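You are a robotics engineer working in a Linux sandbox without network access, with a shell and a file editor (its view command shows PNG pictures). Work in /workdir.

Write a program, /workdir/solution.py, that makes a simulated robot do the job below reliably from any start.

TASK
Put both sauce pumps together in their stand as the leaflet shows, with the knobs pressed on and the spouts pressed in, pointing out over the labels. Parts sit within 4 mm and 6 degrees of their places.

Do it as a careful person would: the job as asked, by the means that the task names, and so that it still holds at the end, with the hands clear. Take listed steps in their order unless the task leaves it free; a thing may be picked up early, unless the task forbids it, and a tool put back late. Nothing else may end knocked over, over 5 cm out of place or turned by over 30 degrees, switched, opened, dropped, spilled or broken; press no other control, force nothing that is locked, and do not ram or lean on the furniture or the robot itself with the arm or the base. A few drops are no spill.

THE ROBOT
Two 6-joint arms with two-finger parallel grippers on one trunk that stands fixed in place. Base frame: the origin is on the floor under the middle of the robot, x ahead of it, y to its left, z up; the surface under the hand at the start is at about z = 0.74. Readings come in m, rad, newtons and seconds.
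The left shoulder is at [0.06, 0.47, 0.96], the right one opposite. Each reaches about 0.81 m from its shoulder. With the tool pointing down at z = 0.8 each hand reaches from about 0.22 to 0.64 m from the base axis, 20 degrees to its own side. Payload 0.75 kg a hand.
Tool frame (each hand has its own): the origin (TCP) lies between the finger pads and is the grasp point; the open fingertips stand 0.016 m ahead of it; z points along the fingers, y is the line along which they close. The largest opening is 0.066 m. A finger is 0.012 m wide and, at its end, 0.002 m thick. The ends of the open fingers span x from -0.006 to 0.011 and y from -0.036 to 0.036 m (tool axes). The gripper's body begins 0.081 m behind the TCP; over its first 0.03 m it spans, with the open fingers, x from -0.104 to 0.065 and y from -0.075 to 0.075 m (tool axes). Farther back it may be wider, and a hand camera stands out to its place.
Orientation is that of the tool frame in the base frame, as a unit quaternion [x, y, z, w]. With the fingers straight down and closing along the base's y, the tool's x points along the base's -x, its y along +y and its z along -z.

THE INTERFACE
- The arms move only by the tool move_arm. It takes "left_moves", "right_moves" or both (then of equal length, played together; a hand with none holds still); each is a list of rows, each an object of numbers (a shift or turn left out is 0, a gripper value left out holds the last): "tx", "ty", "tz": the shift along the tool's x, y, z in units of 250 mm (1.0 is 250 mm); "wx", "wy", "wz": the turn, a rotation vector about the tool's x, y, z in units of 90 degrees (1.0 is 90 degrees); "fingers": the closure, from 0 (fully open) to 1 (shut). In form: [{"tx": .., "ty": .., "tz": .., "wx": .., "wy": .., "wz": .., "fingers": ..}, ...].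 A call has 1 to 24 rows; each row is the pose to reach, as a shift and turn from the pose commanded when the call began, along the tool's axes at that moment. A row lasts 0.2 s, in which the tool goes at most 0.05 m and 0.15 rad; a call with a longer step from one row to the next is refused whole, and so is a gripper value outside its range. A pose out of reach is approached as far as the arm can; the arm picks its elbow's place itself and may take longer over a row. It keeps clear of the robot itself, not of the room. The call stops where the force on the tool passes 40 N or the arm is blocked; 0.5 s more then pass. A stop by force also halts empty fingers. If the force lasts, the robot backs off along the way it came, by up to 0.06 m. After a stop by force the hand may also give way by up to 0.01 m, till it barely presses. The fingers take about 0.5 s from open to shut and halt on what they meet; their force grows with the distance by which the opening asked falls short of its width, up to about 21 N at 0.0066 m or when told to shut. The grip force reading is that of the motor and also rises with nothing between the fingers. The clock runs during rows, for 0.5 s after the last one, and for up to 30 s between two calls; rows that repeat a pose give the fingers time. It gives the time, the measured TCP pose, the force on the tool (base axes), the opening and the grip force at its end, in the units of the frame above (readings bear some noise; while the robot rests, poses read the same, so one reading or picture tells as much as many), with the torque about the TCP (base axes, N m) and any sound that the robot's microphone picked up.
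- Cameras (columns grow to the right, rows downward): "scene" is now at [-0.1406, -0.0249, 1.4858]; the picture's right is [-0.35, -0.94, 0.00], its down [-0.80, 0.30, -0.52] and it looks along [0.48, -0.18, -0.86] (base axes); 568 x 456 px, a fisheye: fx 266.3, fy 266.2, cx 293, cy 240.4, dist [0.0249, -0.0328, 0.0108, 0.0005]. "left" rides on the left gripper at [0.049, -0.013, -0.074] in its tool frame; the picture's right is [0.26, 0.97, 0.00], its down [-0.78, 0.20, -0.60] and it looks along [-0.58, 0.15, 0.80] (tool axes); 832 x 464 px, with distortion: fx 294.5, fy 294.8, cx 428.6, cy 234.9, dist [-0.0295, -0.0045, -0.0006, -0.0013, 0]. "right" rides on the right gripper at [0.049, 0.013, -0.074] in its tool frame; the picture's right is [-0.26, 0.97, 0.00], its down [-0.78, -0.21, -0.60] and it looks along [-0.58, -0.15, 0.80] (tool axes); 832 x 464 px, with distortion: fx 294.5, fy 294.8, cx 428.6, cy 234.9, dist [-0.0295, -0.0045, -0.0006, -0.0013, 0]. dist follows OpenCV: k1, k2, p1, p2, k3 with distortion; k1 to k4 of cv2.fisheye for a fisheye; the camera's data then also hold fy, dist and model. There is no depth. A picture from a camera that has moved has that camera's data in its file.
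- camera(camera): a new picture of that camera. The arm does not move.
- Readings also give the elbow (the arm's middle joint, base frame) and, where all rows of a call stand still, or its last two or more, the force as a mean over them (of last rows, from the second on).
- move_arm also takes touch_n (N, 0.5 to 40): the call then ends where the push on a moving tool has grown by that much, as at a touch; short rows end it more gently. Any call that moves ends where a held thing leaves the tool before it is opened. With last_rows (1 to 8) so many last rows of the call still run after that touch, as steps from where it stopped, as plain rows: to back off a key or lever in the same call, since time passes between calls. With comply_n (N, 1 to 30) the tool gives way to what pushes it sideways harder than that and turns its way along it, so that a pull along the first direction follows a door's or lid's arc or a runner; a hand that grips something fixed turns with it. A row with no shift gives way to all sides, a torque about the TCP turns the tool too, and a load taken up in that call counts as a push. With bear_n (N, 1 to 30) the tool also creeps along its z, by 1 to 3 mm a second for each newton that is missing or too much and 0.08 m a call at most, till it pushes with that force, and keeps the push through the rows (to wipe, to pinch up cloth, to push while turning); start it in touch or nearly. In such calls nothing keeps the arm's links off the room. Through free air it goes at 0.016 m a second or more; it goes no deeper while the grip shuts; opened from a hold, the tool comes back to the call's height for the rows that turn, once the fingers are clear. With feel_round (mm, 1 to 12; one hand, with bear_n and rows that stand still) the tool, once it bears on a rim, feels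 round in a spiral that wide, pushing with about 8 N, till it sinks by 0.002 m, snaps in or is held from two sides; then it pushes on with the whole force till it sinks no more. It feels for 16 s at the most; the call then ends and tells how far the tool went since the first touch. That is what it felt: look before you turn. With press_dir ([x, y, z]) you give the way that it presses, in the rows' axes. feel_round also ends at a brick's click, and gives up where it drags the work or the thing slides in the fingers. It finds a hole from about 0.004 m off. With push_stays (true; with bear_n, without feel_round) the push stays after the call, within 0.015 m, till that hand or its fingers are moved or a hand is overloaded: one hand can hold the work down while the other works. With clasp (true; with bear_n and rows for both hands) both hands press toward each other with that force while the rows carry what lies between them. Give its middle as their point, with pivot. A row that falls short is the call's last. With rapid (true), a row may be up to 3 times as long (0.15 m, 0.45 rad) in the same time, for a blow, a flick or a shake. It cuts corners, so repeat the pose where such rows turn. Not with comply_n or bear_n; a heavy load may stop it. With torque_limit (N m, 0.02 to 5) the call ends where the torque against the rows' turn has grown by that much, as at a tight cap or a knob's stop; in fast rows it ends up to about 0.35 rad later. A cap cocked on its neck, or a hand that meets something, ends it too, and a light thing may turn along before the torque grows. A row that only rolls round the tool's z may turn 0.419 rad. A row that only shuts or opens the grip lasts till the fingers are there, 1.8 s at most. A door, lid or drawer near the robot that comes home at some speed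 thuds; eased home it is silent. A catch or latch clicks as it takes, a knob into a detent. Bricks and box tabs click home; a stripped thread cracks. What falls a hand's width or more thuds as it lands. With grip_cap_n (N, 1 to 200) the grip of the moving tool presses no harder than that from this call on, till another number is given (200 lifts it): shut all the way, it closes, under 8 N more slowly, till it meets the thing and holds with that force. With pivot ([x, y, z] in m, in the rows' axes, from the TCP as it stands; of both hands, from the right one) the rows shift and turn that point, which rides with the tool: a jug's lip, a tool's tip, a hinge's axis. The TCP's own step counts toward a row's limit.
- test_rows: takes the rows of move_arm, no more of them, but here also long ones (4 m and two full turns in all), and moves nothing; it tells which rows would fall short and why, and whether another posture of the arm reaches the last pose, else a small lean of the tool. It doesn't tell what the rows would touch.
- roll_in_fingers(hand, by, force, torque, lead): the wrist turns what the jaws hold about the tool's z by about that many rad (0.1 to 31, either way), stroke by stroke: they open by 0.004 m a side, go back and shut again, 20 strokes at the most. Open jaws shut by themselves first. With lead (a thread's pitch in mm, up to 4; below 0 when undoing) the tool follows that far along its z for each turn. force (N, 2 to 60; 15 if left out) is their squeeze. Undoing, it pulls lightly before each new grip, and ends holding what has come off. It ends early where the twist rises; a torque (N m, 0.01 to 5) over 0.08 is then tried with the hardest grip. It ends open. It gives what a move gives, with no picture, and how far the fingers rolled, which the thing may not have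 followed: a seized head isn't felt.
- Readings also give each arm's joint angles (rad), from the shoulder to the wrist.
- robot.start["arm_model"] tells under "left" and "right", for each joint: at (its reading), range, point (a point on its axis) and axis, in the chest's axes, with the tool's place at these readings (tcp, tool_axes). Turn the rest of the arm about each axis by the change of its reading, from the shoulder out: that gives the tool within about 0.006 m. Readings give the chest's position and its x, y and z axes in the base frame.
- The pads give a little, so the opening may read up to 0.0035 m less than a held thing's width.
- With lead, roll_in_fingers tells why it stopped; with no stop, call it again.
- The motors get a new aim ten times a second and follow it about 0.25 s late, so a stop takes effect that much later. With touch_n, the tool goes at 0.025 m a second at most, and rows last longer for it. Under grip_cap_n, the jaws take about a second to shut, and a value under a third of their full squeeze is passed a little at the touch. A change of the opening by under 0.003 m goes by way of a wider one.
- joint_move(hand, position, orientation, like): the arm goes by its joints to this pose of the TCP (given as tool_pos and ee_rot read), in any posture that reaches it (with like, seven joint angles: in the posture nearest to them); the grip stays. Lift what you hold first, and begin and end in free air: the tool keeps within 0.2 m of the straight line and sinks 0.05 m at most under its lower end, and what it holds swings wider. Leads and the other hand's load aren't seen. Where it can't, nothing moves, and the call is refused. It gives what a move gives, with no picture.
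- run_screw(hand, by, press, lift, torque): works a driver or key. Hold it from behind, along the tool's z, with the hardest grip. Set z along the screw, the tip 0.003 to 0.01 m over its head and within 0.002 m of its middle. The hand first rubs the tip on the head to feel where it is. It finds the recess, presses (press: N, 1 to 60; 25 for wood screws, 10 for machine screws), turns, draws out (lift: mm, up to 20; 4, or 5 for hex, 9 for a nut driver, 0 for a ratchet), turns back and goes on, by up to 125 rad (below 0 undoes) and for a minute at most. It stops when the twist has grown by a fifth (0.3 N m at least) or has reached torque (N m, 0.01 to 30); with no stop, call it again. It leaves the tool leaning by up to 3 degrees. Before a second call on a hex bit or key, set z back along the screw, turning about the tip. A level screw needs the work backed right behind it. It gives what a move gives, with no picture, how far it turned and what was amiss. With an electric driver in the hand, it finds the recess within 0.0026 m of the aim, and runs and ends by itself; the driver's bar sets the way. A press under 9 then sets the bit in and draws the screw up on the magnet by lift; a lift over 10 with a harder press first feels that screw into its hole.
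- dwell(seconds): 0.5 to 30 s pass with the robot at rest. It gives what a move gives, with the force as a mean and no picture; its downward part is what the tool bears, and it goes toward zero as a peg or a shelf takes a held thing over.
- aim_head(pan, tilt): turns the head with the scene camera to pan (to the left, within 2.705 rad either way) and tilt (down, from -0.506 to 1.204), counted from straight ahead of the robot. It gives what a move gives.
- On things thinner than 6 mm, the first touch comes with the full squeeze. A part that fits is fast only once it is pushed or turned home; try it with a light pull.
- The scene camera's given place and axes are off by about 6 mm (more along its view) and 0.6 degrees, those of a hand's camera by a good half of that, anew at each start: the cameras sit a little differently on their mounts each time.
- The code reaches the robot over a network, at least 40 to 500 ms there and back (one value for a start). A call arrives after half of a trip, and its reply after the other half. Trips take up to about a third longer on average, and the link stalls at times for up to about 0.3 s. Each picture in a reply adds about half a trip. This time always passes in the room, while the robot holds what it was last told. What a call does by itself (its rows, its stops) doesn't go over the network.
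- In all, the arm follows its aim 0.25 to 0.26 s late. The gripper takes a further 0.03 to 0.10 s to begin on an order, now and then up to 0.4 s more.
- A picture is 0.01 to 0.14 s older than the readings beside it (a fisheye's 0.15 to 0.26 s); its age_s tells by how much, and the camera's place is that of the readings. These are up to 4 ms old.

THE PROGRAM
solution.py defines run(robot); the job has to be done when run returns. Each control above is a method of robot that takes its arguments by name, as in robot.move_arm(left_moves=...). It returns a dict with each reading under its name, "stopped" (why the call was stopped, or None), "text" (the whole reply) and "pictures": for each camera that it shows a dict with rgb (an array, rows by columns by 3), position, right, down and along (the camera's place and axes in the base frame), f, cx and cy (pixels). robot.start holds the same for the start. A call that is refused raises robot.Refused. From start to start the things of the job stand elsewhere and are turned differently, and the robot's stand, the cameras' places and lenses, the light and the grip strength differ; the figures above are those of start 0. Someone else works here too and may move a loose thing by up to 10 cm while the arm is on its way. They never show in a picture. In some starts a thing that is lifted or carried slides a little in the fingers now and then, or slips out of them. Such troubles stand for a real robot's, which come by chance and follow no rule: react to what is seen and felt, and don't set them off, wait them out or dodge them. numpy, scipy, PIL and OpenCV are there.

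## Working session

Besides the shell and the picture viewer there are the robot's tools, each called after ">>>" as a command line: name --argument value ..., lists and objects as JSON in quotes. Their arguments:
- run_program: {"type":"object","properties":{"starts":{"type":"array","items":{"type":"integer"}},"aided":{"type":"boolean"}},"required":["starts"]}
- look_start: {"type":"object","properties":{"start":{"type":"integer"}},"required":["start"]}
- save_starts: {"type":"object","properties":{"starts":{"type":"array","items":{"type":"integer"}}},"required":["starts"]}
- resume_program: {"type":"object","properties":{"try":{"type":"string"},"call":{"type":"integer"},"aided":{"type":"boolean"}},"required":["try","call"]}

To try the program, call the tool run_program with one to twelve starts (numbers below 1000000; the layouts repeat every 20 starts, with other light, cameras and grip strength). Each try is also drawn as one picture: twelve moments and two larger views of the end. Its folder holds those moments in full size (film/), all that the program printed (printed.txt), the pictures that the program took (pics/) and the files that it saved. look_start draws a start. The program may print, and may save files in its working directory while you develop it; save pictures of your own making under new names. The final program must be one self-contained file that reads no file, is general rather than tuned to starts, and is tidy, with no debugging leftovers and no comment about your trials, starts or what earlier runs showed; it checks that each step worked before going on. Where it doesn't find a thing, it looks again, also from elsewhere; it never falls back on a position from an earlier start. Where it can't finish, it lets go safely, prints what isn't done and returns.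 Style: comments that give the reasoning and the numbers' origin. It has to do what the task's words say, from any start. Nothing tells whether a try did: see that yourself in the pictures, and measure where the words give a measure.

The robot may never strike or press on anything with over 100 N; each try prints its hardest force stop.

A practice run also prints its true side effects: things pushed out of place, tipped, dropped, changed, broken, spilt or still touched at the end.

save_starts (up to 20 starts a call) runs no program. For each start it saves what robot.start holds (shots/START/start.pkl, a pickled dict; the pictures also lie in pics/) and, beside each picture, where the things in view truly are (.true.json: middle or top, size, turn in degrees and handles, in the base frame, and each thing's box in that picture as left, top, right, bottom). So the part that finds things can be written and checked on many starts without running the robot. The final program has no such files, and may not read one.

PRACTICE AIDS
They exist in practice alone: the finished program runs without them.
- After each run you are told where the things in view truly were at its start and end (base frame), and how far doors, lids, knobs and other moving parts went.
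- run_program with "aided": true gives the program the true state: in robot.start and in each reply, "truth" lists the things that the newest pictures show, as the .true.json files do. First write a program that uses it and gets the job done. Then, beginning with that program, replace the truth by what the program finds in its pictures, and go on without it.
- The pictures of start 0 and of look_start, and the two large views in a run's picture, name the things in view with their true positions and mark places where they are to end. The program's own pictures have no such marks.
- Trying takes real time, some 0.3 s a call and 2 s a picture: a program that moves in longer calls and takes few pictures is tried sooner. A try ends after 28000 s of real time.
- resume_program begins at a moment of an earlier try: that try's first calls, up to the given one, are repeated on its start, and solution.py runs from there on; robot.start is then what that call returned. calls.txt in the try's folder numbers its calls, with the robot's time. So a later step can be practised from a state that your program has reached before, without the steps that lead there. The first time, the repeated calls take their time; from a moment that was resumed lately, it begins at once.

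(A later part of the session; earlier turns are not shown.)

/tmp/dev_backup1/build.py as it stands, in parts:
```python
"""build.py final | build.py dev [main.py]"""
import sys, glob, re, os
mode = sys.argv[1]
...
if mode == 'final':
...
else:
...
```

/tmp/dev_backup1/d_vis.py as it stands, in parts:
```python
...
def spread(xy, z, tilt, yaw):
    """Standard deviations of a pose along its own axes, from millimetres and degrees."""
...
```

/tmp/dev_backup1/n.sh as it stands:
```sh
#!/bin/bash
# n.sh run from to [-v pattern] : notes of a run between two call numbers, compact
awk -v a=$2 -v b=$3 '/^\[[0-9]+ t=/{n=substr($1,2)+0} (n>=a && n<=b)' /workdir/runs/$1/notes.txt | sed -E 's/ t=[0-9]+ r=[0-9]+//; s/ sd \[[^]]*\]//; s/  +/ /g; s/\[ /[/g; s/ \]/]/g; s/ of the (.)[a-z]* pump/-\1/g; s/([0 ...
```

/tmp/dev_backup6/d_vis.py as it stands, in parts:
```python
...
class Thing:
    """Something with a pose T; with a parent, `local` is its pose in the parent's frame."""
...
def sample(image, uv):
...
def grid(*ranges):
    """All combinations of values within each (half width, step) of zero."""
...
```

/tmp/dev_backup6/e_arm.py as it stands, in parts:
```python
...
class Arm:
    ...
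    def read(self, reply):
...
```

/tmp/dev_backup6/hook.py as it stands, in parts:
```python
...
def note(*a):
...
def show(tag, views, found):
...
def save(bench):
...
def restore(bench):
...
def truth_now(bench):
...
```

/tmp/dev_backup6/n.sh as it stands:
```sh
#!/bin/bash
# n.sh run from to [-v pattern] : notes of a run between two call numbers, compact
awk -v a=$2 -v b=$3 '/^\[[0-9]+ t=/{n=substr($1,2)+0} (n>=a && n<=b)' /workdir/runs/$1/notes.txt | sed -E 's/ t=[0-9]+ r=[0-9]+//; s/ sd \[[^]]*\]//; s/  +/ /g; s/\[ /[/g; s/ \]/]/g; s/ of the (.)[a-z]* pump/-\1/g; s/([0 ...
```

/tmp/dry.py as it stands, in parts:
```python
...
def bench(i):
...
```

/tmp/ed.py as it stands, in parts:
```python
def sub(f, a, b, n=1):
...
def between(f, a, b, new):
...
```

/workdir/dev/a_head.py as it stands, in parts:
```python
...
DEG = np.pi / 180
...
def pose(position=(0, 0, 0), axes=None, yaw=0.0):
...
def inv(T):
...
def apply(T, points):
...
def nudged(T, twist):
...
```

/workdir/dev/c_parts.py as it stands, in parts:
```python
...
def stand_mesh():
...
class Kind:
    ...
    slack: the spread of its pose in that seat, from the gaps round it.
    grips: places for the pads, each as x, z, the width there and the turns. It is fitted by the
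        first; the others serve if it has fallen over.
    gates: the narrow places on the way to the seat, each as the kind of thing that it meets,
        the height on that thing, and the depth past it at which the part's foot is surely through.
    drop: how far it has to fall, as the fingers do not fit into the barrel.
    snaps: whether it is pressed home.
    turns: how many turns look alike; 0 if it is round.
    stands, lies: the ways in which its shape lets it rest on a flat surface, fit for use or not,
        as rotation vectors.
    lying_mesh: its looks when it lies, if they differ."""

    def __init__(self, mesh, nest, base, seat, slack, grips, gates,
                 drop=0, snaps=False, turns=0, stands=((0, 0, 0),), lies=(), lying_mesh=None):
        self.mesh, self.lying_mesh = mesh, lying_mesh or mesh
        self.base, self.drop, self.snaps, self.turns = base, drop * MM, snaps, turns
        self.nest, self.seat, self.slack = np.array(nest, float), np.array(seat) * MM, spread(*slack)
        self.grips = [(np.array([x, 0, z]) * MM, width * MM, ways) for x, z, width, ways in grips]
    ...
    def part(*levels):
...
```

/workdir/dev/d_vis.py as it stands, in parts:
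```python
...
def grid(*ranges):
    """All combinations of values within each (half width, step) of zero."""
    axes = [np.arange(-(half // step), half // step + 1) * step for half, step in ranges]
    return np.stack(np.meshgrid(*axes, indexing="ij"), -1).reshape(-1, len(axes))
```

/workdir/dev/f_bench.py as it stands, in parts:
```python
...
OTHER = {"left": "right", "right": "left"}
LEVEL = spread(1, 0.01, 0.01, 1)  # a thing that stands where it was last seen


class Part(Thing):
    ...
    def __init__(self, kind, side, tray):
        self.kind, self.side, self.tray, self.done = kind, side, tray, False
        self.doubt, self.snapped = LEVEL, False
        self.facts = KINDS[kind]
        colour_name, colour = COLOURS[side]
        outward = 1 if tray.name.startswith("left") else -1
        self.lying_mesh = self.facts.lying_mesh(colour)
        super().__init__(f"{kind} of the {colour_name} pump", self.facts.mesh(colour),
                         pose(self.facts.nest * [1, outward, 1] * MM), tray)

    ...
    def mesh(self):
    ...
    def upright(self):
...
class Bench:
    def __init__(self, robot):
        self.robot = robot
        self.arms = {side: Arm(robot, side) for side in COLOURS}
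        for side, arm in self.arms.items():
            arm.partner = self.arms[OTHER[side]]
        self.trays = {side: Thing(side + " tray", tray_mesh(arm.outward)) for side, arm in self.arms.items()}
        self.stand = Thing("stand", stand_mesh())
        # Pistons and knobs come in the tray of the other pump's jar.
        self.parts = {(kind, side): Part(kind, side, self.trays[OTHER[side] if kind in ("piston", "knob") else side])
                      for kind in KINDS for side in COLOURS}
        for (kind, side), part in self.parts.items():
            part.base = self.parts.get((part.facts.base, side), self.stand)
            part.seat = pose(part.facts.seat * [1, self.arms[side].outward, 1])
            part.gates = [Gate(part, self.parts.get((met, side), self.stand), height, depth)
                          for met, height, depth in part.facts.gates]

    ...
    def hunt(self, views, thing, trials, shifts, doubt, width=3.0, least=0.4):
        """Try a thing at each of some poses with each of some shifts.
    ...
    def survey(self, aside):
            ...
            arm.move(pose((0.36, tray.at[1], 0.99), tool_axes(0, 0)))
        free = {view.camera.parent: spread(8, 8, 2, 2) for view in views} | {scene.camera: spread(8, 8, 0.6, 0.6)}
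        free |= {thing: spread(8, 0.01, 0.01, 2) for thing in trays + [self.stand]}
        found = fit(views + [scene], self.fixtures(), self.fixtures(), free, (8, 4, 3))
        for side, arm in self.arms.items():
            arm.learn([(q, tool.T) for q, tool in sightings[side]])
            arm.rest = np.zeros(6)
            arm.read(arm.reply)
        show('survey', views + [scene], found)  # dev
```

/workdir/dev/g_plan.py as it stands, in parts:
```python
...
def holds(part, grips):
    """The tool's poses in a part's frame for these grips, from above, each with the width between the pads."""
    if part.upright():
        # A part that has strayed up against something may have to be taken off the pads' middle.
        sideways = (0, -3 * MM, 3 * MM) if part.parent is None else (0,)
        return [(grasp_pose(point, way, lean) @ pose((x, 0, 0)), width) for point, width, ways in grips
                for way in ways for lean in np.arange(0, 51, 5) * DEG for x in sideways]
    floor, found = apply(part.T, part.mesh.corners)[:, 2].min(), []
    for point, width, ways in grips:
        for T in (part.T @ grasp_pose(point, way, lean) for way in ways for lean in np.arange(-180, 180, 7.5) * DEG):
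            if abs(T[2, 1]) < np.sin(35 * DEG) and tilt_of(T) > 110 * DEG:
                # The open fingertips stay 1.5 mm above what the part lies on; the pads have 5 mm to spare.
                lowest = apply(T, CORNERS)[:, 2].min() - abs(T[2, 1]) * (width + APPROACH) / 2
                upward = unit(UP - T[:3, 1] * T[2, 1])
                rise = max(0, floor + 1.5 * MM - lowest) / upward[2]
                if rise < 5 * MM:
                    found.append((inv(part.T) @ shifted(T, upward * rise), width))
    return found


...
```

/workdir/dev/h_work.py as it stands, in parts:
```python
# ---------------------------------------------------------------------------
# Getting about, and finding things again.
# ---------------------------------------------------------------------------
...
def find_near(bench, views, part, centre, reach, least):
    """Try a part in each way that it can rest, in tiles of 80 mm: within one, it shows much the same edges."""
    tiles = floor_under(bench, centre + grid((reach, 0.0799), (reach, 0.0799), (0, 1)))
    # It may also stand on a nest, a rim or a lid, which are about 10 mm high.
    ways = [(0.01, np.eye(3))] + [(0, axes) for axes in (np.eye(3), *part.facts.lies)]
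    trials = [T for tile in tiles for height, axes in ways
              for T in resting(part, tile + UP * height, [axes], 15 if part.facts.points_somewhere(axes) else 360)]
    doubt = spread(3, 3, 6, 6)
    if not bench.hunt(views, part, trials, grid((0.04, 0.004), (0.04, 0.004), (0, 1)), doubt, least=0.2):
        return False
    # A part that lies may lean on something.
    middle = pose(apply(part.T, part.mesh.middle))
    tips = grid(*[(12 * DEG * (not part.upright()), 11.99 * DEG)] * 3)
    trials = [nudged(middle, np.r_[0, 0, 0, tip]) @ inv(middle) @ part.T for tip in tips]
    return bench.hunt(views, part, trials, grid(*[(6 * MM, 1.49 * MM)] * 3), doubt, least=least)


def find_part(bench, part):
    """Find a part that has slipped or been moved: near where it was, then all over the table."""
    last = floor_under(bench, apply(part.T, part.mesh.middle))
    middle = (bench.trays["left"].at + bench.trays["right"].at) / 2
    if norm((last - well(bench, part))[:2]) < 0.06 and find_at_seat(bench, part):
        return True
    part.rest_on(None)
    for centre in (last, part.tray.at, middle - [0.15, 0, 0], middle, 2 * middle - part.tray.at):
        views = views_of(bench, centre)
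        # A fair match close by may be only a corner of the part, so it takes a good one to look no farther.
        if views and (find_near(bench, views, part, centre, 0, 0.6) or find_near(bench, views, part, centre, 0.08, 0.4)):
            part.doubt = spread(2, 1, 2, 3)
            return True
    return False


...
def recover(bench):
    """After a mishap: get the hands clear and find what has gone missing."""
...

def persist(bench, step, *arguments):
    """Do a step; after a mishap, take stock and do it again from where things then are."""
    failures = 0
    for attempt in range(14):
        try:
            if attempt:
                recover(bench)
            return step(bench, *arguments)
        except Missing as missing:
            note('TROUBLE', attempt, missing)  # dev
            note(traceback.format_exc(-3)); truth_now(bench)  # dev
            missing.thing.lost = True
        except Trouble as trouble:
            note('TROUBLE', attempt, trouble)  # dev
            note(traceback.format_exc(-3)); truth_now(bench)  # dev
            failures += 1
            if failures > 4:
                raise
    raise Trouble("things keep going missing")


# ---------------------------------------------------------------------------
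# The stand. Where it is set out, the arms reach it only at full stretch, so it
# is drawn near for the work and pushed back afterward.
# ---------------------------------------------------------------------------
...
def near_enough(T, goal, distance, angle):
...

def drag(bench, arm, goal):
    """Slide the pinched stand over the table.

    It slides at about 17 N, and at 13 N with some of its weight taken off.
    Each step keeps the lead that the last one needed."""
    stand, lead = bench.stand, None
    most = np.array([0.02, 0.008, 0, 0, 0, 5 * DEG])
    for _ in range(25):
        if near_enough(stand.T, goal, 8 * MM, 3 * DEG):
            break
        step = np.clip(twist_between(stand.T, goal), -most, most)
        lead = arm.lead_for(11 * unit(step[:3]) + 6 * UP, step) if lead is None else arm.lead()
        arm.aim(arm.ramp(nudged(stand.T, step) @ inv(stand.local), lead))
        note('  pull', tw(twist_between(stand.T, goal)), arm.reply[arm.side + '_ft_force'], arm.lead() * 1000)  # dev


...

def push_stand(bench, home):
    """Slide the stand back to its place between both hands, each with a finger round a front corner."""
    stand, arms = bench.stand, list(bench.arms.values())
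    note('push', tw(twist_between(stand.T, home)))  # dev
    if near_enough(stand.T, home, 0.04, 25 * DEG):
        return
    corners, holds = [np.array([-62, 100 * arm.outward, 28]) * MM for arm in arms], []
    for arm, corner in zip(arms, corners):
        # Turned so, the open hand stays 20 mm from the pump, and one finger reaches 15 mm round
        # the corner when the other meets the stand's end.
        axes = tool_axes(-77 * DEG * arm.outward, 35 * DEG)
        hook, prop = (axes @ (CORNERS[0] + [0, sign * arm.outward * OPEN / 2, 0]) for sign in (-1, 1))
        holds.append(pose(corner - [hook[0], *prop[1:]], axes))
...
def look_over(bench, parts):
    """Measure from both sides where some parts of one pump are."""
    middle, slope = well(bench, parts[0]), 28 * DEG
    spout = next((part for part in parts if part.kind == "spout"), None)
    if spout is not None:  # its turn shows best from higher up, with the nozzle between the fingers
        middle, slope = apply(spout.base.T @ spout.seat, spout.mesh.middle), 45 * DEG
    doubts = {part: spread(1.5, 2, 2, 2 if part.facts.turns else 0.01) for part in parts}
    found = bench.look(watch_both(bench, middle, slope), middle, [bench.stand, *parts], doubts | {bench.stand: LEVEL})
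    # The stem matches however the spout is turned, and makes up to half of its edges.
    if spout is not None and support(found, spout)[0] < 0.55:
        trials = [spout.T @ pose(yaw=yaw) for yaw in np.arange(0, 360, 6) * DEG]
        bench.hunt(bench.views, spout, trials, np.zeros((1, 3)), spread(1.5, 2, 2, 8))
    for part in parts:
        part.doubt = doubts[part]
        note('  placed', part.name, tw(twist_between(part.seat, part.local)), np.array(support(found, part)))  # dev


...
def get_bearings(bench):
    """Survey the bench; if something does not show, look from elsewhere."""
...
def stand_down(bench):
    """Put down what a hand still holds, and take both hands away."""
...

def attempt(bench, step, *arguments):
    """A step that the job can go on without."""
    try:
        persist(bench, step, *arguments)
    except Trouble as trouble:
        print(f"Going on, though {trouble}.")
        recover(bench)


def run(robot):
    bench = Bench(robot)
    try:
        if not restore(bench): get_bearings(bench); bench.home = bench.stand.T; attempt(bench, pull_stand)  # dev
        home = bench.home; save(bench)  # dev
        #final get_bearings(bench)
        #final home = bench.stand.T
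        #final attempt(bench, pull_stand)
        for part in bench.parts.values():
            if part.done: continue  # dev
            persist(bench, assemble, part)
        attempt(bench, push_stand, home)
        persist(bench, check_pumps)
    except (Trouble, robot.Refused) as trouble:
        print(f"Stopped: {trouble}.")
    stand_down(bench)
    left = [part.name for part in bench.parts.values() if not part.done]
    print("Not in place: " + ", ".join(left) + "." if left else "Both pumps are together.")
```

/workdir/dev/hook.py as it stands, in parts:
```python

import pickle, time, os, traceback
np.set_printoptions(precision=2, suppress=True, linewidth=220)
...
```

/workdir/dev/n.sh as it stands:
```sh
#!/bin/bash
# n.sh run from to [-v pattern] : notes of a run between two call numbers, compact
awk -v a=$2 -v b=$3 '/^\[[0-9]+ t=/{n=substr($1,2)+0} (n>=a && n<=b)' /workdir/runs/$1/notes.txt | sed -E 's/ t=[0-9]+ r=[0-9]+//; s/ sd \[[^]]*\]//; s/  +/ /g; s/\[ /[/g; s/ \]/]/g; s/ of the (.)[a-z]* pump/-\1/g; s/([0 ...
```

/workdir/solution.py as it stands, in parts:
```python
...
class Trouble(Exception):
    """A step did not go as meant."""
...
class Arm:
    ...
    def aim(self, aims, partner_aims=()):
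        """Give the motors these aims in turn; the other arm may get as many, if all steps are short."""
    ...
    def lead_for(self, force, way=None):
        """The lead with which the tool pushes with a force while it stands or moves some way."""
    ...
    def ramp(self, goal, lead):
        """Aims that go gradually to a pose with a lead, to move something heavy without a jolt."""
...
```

```bash
cd /workdir; export OMP_NUM_THREADS=1; bash dev/n.sh 028_start48 375 383 "hunt|hand \[|File|\^|stand \[|truth" | cut -c1-190 | head -22; bash dev/n.sh 028_start48 421 472 "hunt|hand \[|File|\^|stand \[|truth|needed|reach" | cut -c1-190 | head -50; V=1 python /tmp/f3.py '02[34]*' 6,100 | cut -c1-150; cd runs/028_start48; python ../../dev/mont.py /tmp/m.png 2 1 0.5 o0379_look_0.jpg o0394_hunt_0.jpg
```

```text
[375] needed
[375] ===== spout-y
[375] plan right lean 68.0 [0.1 0.8 1.5 0.8 0.5 -1.5] [1.2 1.0 1.1 -1.1 1.5 -0.9]
[378] spout-y [0.5 0.2 -0.3 -2.7 0.6 -0.1] [0.7 146.4]
[378] needed spout-y [0.7 146.4]
[380] spout-y [-0.3 -0.4 -0.3 -1.2 0.1 -0.3] [0.8 185.7]
[380] needed spout-y [0.8 185.7]
[381] reach [0.2 -0.2 0.4]
[381] at grasp [0.2 -0.2 0.4 0.1 -0.1 -0.0]
[382] gap 0.0132 moved [0.8 0.0 0.9 0.2 -0.3 0.0]
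[383] !!! stopped in row 7 (right hand): the held thing left the tool; the commanded pose is now the measured one
[383] TROUBLE 1 the spout-y is not where it was
[383] Traceback (most recent call last):
 self.aim(aims + aims[-1:])
 self.check_load()
 raise Missing(part)
<run_path>.Missing: the spout-y is not where it was

[383] all spout [577 -322 761] t101
[421] ===== spout-y
[421] plan right lean 68.0 [0.5 0.6 1.8 0.6 0.6 -2.0] [1.2 1.1 0.8 -1. 1.7 -0.9]
[424] spout-y [0.8 -2.6 0.1 -1.6 1.4 1.1] [0.6 145.7]
[426] spout-y [0.0 0.8 0.0 0.1 2.7 0.0] [0.5 180.7]
[427] at grasp [-0.3 -0.8 0.8 0.1 -0.2 -0.2]
[428] gap 0.0135 moved [-0.1 -1. 0.8 0.1 -0.3 -0.0]
[429] lifted, gap 0.0135
[430] grip [0.2 0.0 -0.8 -0.5 4.3 -0.9] [0.6 174.8]
[433] grip [0.1 -0.1 0.0 -0.2 0.7 -1.6] [0.7 202.6]
[433] seen [-1.1 -2.5 25.3] [-0.3 1.1 -1.7] pad [0.1 1.7 21.6]
[434] down 0.0 [-0.5 0.1 2.2] [0. 0. 0.5]
[436] grip [0.0 -0.0 -0.2 0.0 0.7 -0.4] [0.8 196.5]
[436] seen [-0.0 0.1 8.9] [0.1 0.8 -0.8] pad [0.1 1.8 21.9]
[439] down 5.8 [0.0 0.3 5.3] [-1.1 -5. 3.3]
[440] down 0.0 [0.0 0. 3.7] [-0.5 0.1 4.6]
[441] down 0.0 [0.0 0.1 6.4] [-1.8 -2.8 9.]
[442] press 7 [0.1 0.1 -5.8] [-1.5 -2.3 10.8]
[443] !!! heard: snap
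[443] press 10 [0.1 -0.2 -9.6] [-0.0 1.0 9.6]
[444] above seat [-0.0 -0.0 -0.1]
[452] spout-y [0.5 -0.3 -0.9 0.9 -0.3 0.9] [0.5 68.8]
[452] placed spout-y [0.5 -0.2 -0.9 0.7 -0.8 60.9] [0.5 68.8]
[452] TROUBLE 3 the spout-y does not sit right
[452] Traceback (most recent call last):
 return step(bench, *arguments)
 inspect(bench, part)
 raise Trouble(f"the {part.name} does not sit right")
<run_path>.Trouble: the spout-y does not sit right

[452] all 
[454] ===== spout-y
[454] making room
[457] spout-y [0.1 0.1 0.7 -0.0 -0.5 -0.0] [0.7 49.7]
[459] spout-y [-0.0 0.4 0.3 0.7 0.0 0.4] [0.7 74.6]
[460] at grasp [-0.3 -0.3 1.3 -0.2 -0.2 -0.1]
[461] gap 0.0137 moved [-0.4 -1.0 0.9 -0.3 -0.0 0.]
[461] swivel right [0.6 0.2 0.1 1.0 -1.5 61.3]
[469] spout-y [0.0 -0.5 -0.7 0.5 -0.2 1.4] [0.5 79.0]
[469] placed spout-y [0.0 -0.5 -0.7 0.5 -0.2 1.4] [0.5 79.0]
[469] all 
[469] saved state
[469] ===== knob-y
[469] plan left lean 35.0 [-0.7 0.8 1.6 1.0 0.6 -1.9] [-1. 0.9 0.8 -0.0 0.7 0.1]
[472] knob-y [-0.0 -0.2 -0. 0. 0. -0.0] [0.9 93.]
     hunt ball of the yellow pump 2 trials [0.69 0.02] 0.69 [ 440.43 -251.04  761.88] [ 0.4  -0.02]
     hunt ball of the yellow pump 1 trials [0.04] 0.04 [ 445.12 -249.58  755.72] [1.   0.06]
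     hunt ball of the yellow pump 18 trials [0.69 0.02 0.06 0.25 0.   0.06 0.   0.  ] 0.69 [ 440.43 -251.04  761.88] [ 0.4  -0.02]
     hunt ball of the yellow pump 1 trials [0.04] 0.04 [ 445.12 -249.58  755.72] [1.   0.06]
6 43/views0250 ball 3 False true tilt 26 | 0 [ 0. -0. -1.] [np.float64(0.69), np.float64(0.04), np.float64(0.69), np.float64(0.04)] 1s[ WARN:0@0.008] global loadsave.cpp:275 findDecoder imread_('o0379_look_0.jpg'): can't open/read file: check file path/integrity
Traceback (most recent call last):
  File "/workdir/runs/028_start48/../../dev/mont.py", line 7, in <module>
    if rot: im=im[::-1,::-1]
               ~~^^^^^^^^^^^
TypeError: 'NoneType' object is not subscriptable
```

View /tmp/m.png

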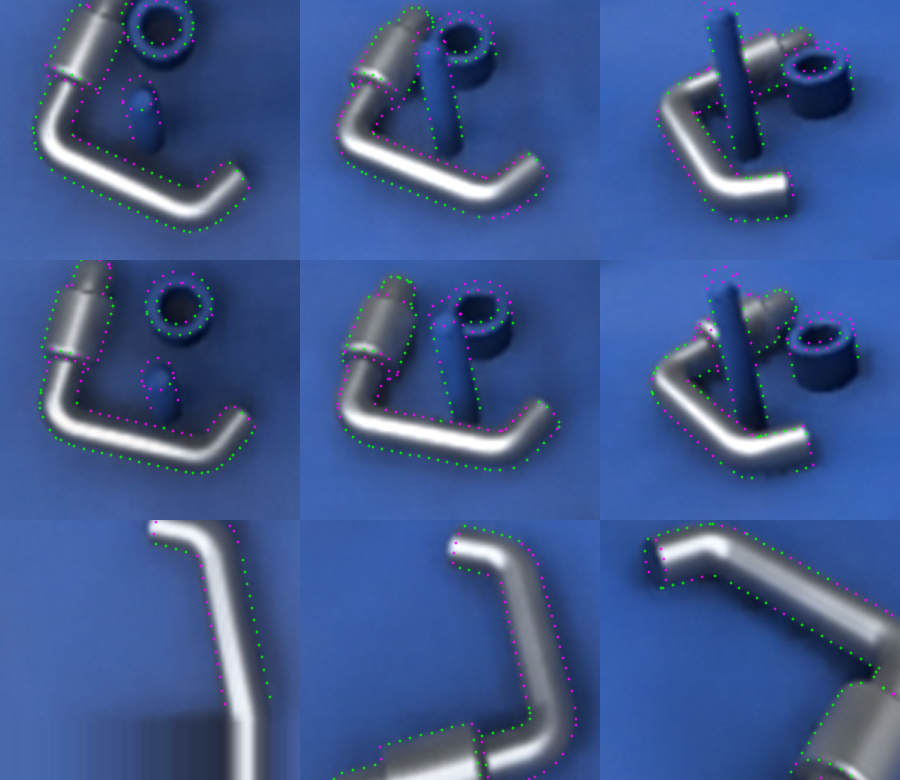

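```bash
cd /workdir; export OMP_NUM_THREADS=1; cat > /tmp/e59.py <<'EOF'
exec(open('/tmp/ed.py').read())
between('h_work.py','    # A part that lies may lean on something.','def find_part','''    if part.upright():
        return bench.hunt(views, part, [part.T], NO_SHIFT, doubt, least=least)
    # A part that lies may lean on something.
    middle = pose(apply(part.T, part.mesh.middle))
    trials = [nudged(middle, np.r_[0, 0, 0, tip]) @ inv(middle) @ part.T for tip in grid(*[(12 * DEG, 12 * DEG)] * 3)]
    return bench.hunt(views, part, trials, grid(*[(6 * MM, 1.5 * MM)] * 3), doubt, least=least)


''')
sub('h_work.py','np.zeros((1, 3))','NO_SHIFT')
sub('f_bench.py','''last seen
''','''last seen
NO_SHIFT = np.zeros((1, 3))
''')
EOF
python /tmp/e59.py; grep -n "grid(" dev/[a-h]_*.py | cut -c1-220; python - <<'EOF'
import numpy as np
MM=.001;DEG=np.pi/180
for h,s in [(.35,.003),(.65,.003),(.24,.006),(.2,.006),(9*MM,1.5*MM),(9,1.5),(9,3),(3,1.5),(3,3),(2,.5),(2,1),(.03,.003),(.006,.002),(.01,.002),(.04,.004),(.016,.001),(.02,.001),(6*MM,1.5*MM),(12*DEG,12*DEG)]: print(h,s,h//s,h/s)
EOF
```

```text
dev/d_vis.py:302:def grid(*ranges):
dev/d_vis.py:305:    return np.stack(np.meshgrid(*axes, indexing="ij"), -1).reshape(-1, len(axes))
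dev/f_bench.py:83:        spots = grid((0.35, 0.003), (0.65, 0.003)) + [0.6, 0]
dev/f_bench.py:127:        return self.hunt([view], self.stand, trials, grid((0.24, 0.006), (0.2, 0.006), (0, 1)),
dev/f_bench.py:133:        poses = [camera.parent.T @ shifted(given, shift) for shift in grid(*[(9 * MM, 1.5 * MM)] * 3)]
dev/f_bench.py:145:                     for angles in grid((half, step), (half, step), (half, 2 * step))]
dev/g_plan.py:268:            for skew, lean in grid((30 * DEG, 9.99 * DEG), (30 * DEG, 4.99 * DEG)) + [0, 30 * DEG]:
dev/g_plan.py:284:    for aside, lean, farther in grid((180 * DEG, 11.99 * DEG), (5 * DEG, 4.99 * DEG), (0.06, 0.0149)):
dev/h_work.py:76:            shifts = grid((0.03, 0.003), (0.03, 0.003), (0, 1))
dev/h_work.py:109:              for rise in np.arange(0, part.gates[0].rise() + 0.01, 0.02) for tilt in grid(*[(7 * DEG, 6.99 * DEG)] * 2)]
dev/h_work.py:110:    shifts = grid((0.006, 0.002), (0.006, 0.002), (0.01, 0.002))
dev/h_work.py:133:    tiles = floor_under(bench, centre + grid((reach, 0.0799), (reach, 0.0799), (0, 1)))
dev/h_work.py:139:    if not bench.hunt(views, part, trials, grid((0.04, 0.004), (0.04, 0.004), (0, 1)), doubt, least=0.2):
dev/h_work.py:145:    trials = [nudged(middle, np.r_[0, 0, 0, tip]) @ inv(middle) @ part.T for tip in grid(*[(12 * DEG, 12 * DEG)] * 3)]
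dev/h_work.py:146:    return bench.hunt(views, part, trials, grid(*[(6 * MM, 1.5 * MM)] * 3), doubt, least=least)
dev/h_work.py:170:    shifts = grid((0.016, 0.001), (0, 1), (0.02, 0.001)) @ grip.T[:3, :3].T
0.35 0.003 116.0 116.66666666666666
0.65 0.003 216.0 216.66666666666666
0.24 0.006 39.0 40.0
0.2 0.006 33.0 33.333333333333336
0.009000000000000001 0.0015 6.0 6.000000000000001
9 1.5 6.0 6.0
9 3 3 3.0
3 1.5 2.0 2.0
3 3 1 1.0
2 0.5 4.0 4.0
2 1 2 2.0
0.03 0.003 9.0 10.0
0.006 0.002 3.0 3.0
0.01 0.002 5.0 5.0
0.04 0.004 10.0 10.0
0.016 0.001 16.0 16.0
0.02 0.001 20.0 20.0
0.006 0.0015 4.0 4.0
0.20943951023931956 0.20943951023931956 1.0 1.0
```

```bash
cd /workdir; export OMP_NUM_THREADS=1; cat > /tmp/e60.py <<'EOF'
exec(open('/tmp/ed.py').read())
sub('d_vis.py','''    axes = [np.arange(-(half // step), half // step + 1) * step for half, step in ranges]
''','''    counts = [int(round(half / step, 6)) for half, step in ranges]
    axes = [np.arange(-count, count + 1) * step for count, (_, step) in zip(counts, ranges)]
''')
for f,a,b in [('g_plan.py','9.99 * DEG','10 * DEG'),('g_plan.py','4.99 * DEG','5 * DEG'),('g_plan.py','11.99 * DEG','12 * DEG'),('g_plan.py','0.0149','0.015'),('h_work.py','6.99 * DEG','7 * DEG'),('h_work.py','0.0799','0.08')]: sub(f,a,b,0)
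between('h_work.py','def persist','''# ---------------------------------------------------------------------------
# The stand.''','''def persist(bench, step, *arguments):
    """Do a step; after a mishap, take stock and do it again from where things then are.

    Finding a thing again is progress, so it does not count toward the five failures that are allowed."""
    failures = 0
    for again in range(14):
        try:
            if again:
                recover(bench)
            return step(bench, *arguments)
        except Missing as missing:
            note('TROUBLE', again, missing)  # dev
            note(traceback.format_exc(-3)); truth_now(bench)  # dev
            missing.thing.lost = True
        except (Trouble, bench.robot.Refused):
            note('TROUBLE', again, sys.exc_info()[1])  # dev
            note(traceback.format_exc(-3)); truth_now(bench)  # dev
            failures += 1
            if failures == 5:
                raise
    raise Trouble("things keep going missing")


''')
between('h_work.py','def run(robot):',None,'''def report(bench):
    """Print what is done and what is not."""
    undone = [part.name for part in bench.parts.values() if not part.done]
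    print("Not in place: " + ", ".join(undone) + "." if undone else "Both pumps are together.")
    if bench.home is not None and not at_home(bench):
        print("The stand is not back where it stood.")


def run(robot):
    bench = Bench(robot)
    try:
        if not restore(bench): get_bearings(bench); attempt(bench, pull_stand)  # dev
        save(bench)  # dev
        #final get_bearings(bench)
        #final attempt(bench, pull_stand)
        for part in bench.parts.values():
            if part.done: continue  # dev
            persist(bench, assemble, part)
        attempt(bench, push_stand)
        persist(bench, check_pumps)
    except (Trouble, robot.Refused) as trouble:
        print(f"Stopped: {trouble}.")
    stand_down(bench)
    report(bench)
''')
sub('h_work.py','''def attempt(bench, step, *arguments):
    """A step that the job can go on without."""
    try:
        persist(bench, step, *arguments)''','''def attempt(bench, step):
    """Try a step that the job can go on without."""
    try:
        persist(bench, step)''')
sub('h_work.py','def push_stand(bench, home):','def push_stand(bench):')
sub('h_work.py','''    stand, arms = bench.stand, list(bench.arms.values())
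''','''    stand, home, arms = bench.stand, bench.home, list(bench.arms.values())
''')
sub('h_work.py','near_enough(stand.T, home, 0.04, 25 * DEG)','at_home(bench)',0)
sub('h_work.py','''def drag(bench''','''def at_home(bench):
    """Whether the stand is within the task's 5 cm and 30 degrees of where it stood, less a margin."""
    return near_enough(bench.stand.T, bench.home, 0.04, 25 * DEG)


def drag(bench''')
sub('f_bench.py','''        self.stand = Thing("stand", stand_mesh())
''','''        self.stand = Thing("stand", stand_mesh())
        self.home = None  # where the survey finds the stand
        self.views = []  # the pictures of the last look
''')
sub('f_bench.py','''        show('survey', views''','''        self.home = self.stand.T
        show('survey', views''')
sub('f_bench.py','''        self.doubt, self.snapped = LEVEL, False
''','''        self.doubt, self.snapped = LEVEL, False
        self.base, self.seat, self.gates = None, None, []  # the bench links the parts up
''')
sub('hook.py','import pickle, time, os, traceback','import pickle, time, os, traceback, sys')
sub('c_parts.py','''fit for use or not,
        as rotation vectors.''','''fit for use or not,
        as rotation vectors; the nearest to upright come first.''')
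EOF
python /tmp/e60.py; sed -i 's/home=b.stand.T;/home=b.home=b.stand.T;/; s/push_stand(b,home)/push_stand(b)/' /tmp/dry2.py; python dev/build.py final; awk 'length>120 {print FILENAME": "FNR": "$0}' solution.py
```

```text
2077 lines
solution.py: 613:     normal, change, weight = (np.concatenate([getattr(e, name) for e in found]) for name in ("normal", "change", "weight"))
solution.py: 623:         agreed = np.einsum("ijk,jk->ij", sample(tints, uv + width * normal) - sample(tints, uv - width * normal), change)
solution.py: 1614:         if views and (find_near(bench, views, part, centre, 0, 0.6) or find_near(bench, views, part, centre, 0.08, 0.4)):
solution.py: 1767:             arms[0].aim(*[arm.ramp(nudged(stand.T, step) @ hold, arm.lead_for(np.array([10, -8 * arm.outward, 0]), step))
```

```bash
cd /workdir; export OMP_NUM_THREADS=1; cat > /tmp/e61.py <<'EOF'
exec(open('/tmp/ed.py').read())
sub('d_vis.py','''    normal, change, weight = (np.concatenate([getattr(e, name) for e in found]) for name in ("normal", "change", "weight"))''','''    normal, change, weight = map(np.concatenate, zip(*[(e.normal, e.change, e.weight) for e in found]))''')
sub('d_vis.py','''        agreed = np.einsum("ijk,jk->ij", sample(tints, uv + width * normal) - sample(tints, uv - width * normal), change)''','''        seen = sample(tints, uv + width * normal) - sample(tints, uv - width * normal)
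        agreed = np.einsum("ijk,jk->ij", seen, change)''')
sub('h_work.py','''        if views and (find_near(bench, views, part, centre, 0, 0.6) or find_near(bench, views, part, centre, 0.08, 0.4)):
            part.doubt = spread(2, 1, 2, 3)
            return True''','''        for reach, least in ((0, 0.6), (0.08, 0.4)):
            if views and find_near(bench, views, part, centre, reach, least):
                part.doubt = spread(2, 1, 2, 3)
                return True''')
sub('h_work.py','''            arms[0].aim(*[arm.ramp(nudged(stand.T, step) @ hold, arm.lead_for(np.array([10, -8 * arm.outward, 0]), step))
                          for arm, hold in zip(arms, holds)])''','''            arms[0].aim(*[arm.ramp(nudged(stand.T, step) @ hold, arm.lead_for([10, -8 * arm.outward, 0], step))
                          for arm, hold in zip(arms, holds)])''')
EOF
python /tmp/e61.py; python dev/build.py final; awk 'length>120' solution.py | wc -l
cat > /tmp/lint.py <<'EOF'
import ast,builtins,collections,symtable
src=open('/workdir/solution.py').read(); t=ast.parse(src)
loads=collections.Counter(n.id for n in ast.walk(t) if isinstance(n,ast.Name) and isinstance(n.ctx,ast.Load)); attrs=collections.Counter(n.attr for n in ast.walk(t) if isinstance(n,ast.Attribute) and isinstance(n.ctx,ast.Load))
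top=symtable.symtable(src,'s','exec'); G={s.get_name() for s in top.get_symbols() if s.is_assigned() or s.is_imported()}
print('unused globals',[g for g in G if not loads[g]])
def walk(tb):
    for s in tb.get_symbols():
        if s.is_global() and s.is_referenced() and s.get_name() not in G and not hasattr(builtins,s.get_name()): print('undefined',tb.get_name(),s.get_name())
        if tb is not top and tb.get_type()=='function' and s.is_local() and (s.get_name() in G or hasattr(builtins,s.get_name())) and s.get_name()!='_': print('shadows',tb.get_name(),s.get_name())
    for c in tb.get_children(): walk(c)
walk(top)
for n in ast.walk(t):
    if isinstance(n,ast.ClassDef): print(*[f'unused method {m.name}\n' for m in n.body if isinstance(m,ast.FunctionDef) and not attrs[m.name] and not m.name.startswith('__')],end='')
    if isinstance(n,ast.Attribute) and isinstance(n.ctx,ast.Store) and not attrs[n.attr]: print('unused attr',n.attr)
    if isinstance(n,ast.FunctionDef):
        L={x.id for x in ast.walk(n) if isinstance(x,ast.Name) and isinstance(x.ctx,ast.Load)}
        S={x.id for x in ast.walk(n) if isinstance(x,ast.Name) and isinstance(x.ctx,ast.Store)}|{a.arg for a in n.args.args}
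        if S-L-{'_','self'}: print('unused local',n.name,S-L-{'_','self'})
EOF
python /tmp/lint.py; timeout 200 python /tmp/dry2.py all 4 | tail -4
rm -f dev/resume.txt /tmp/queue/*; for q in a b; do echo "[(k,s,.05) for k in KINDS for s in 'lr']" > /tmp/queue/$q; done; python dev/build.py dev /tmp/drop2.py
```

```text
2079 lines
0
unused globals ['run', 'wrap']
shadows spread z
shadows lathe x
shadows lathe z
shadows slab z
shadows block z
shadows coil_mesh z
shadows __init__ x
shadows __init__ z
shadows part z
shadows __init__ cast
shadows pixels x
shadows __init__ outline
shadows search moves
shadows __init__ x
shadows holds x
shadows plan_pull x
shadows push_stand holds
unused attr edge
unused attr share
knob of the yellow pump plan left lean 35.0 [-0.75  0.82  1.64  1.04  0.6  -1.87] [-1.03  0.98  0.76 -0.01  0.78  0.02]
pushed [ 15.  -0.   0.   0.   0. -20.]
26 [-0.05  0.04]
23s
2283 lines
```

```bash
cd /workdir; ls; ls dev; ls /tmp/queue; ls dev/resume.txt; python dev/build.py final && python /tmp/lint.py; wc solution.py
```

```text
dev
m1.png
m2.png
m3.png
pics
runs
shots
solution.py
start0
a_head.py
b_mesh.py
base.py
build.py
c_parts.py
crop.py
d_vis.py
dbg.py
dump.py
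e1.py
e2.py
e3.py
e_arm.py
f_bench.py
fingerfit.py
g_plan.py
geo.py
h_work.py
hook.py
looks.py
mont.py
n.sh
replay.py
state2.pkl
state3.pkl
t1.py
t2.py
a
b
2079 lines
unused globals ['run', 'wrap']
shadows spread z
shadows lathe x
shadows lathe z
shadows slab z
shadows block z
shadows coil_mesh z
shadows __init__ x
shadows __init__ z
shadows part z
shadows __init__ cast
shadows pixels x
shadows __init__ outline
shadows search moves
shadows __init__ x
shadows holds x
shadows plan_pull x
shadows push_stand holds
unused attr edge
unused attr share
  2079  13520 101705 solution.pyls: cannot access 'dev/resume.txt': No such file or directory
```

```bash
cd /workdir; grep -n "wrap" dev/*.py /tmp/dry2.py /tmp/drop2.py /tmp/cov.py /tmp/f3.py | head -20; echo; grep -n "\.edge\b\|\.share\b" dev/*.py /tmp/*.py | head -20; echo; cat dev/a_head.py; cat dev/build.py
```

```text
dev/a_head.py:84:def wrap(angle):

dev/d_vis.py:166:        self.edge, self.share = shown[k[keep]], share[keep]
dev/geo.py:84:            if d is not None: e.dP[j]=d[e.edge,0]*(1-e.share)+d[e.edge,1]*e.share
dev/looks.py:64:                    e.dP[j] = d[e.edge, 0] * (1 - e.share) + d[e.edge, 1] * e.share
/tmp/solution_final_v1.py:492:        self.edge, self.share = shown[k[keep]], share[keep]

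"""Put two sauce pumps together in their stand.

The leaflet's order is: jars (red on the left), barrels, balls, springs, pistons, lids, spouts, knobs.

The parts fit with about a millimetre to spare, while the hands lie several millimetres and degrees from
their readings. So the program keeps a model of the bench, with a shape for each thing, and measures by
fitting that model's edges to the hands' pictures. Each picture also teaches it the joints' offsets.

1. Survey: find the trays and the stand, and the cameras' true places.
2. Draw the stand within easy reach of both hands.
3. For each part, one hand fetches it while the other watches from the side. The part is lined up
   before each narrow place, lowered, pressed home if it snaps in, let go and then inspected.
4. Push the stand back to where it stood, inspect both pumps once more, and park the hands.

A step that fails raises Trouble. The program then looks for what has slipped or been moved, and takes
the step again from where things are.
"""

import contextlib
import copy
import functools
from collections import namedtuple

import cv2
import numpy as np
from scipy.linalg import block_diag
from scipy.spatial import cKDTree
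from scipy.spatial.transform import Rotation

MM = 0.001
DEG = np.pi / 180
UP = np.array([0.0, 0.0, 1.0])


# ---------------------------------------------------------------------------
# Poses: 4 x 4 matrices. A twist is a shift and a rotation vector, both along
# the axes of the outer frame, the turn being about the pose's own origin.
# ---------------------------------------------------------------------------

def turn(vector):
    return cv2.Rodrigues(np.asarray(vector, float))[0]


def pose(position=(0, 0, 0), axes=None, yaw=0.0):
    T = np.eye(4)
    T[:3, :3] = turn(UP * yaw) if axes is None else axes
    T[:3, 3] = position
    return T


def inv(T):
    return pose(-T[:3, :3].T @ T[:3, 3], T[:3, :3].T)


def apply(T, points):
    return np.asarray(points) @ T[:3, :3].T + T[:3, 3]


def nudged(T, twist):
    return pose(T[:3, 3] + twist[:3], turn(twist[3:]) @ T[:3, :3])


def shifted(T, shift):
    return pose(T[:3, 3] + shift, T[:3, :3])


def twist_between(A, B):
    return np.r_[B[:3, 3] - A[:3, 3], Rotation.from_matrix(B[:3, :3] @ A[:3, :3].T).as_rotvec()]


def spread(xy, z, tilt, yaw):
    """Standard deviations of a pose, from millimetres and degrees."""
    return np.array([xy * MM, xy * MM, z * MM, tilt * DEG, tilt * DEG, yaw * DEG])


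def yaw_of(T):
    return np.arctan2(T[1, 0], T[0, 0])


def tilt_of(T):
    return np.arccos(np.clip(T[2, 2], -1, 1))


def wrap(angle):
    return (angle + np.pi) % (2 * np.pi) - np.pi


def unit(v):
    return v / np.maximum(np.linalg.norm(v, axis=-1, keepdims=True), 1e-15)


def norm(v):
    return float(np.linalg.norm(v))

"""build.py final | build.py dev [main.py]"""
import sys, glob, re, os
mode = sys.argv[1]
files = sorted(glob.glob('/workdir/dev/[a-z]_*.py'))
text = ''.join(open(f).read().rstrip('\n') + '\n\n\n' for f in files)
if mode == 'final':
    text = ''.join(l for l in text.splitlines(True) if not l.rstrip().endswith('# dev'))
    text = text.replace('#final ', '')
    text = re.sub(r'\n{4,}', '\n\n\n', text).rstrip('\n') + '\n'
else:
    text += open('/workdir/dev/dbg.py').read() + open('/workdir/dev/hook.py').read() + open('/workdir/dev/dump.py').read()
    for extra in sys.argv[2:]:
        text += open(extra).read()
    text += '\n_run = run\ndef run(robot): hooked(_run, robot)\n'
open('/workdir/solution.py', 'w').write(text)
compile(text, 'solution.py', 'exec')
print(len(text.splitlines()), 'lines')
```

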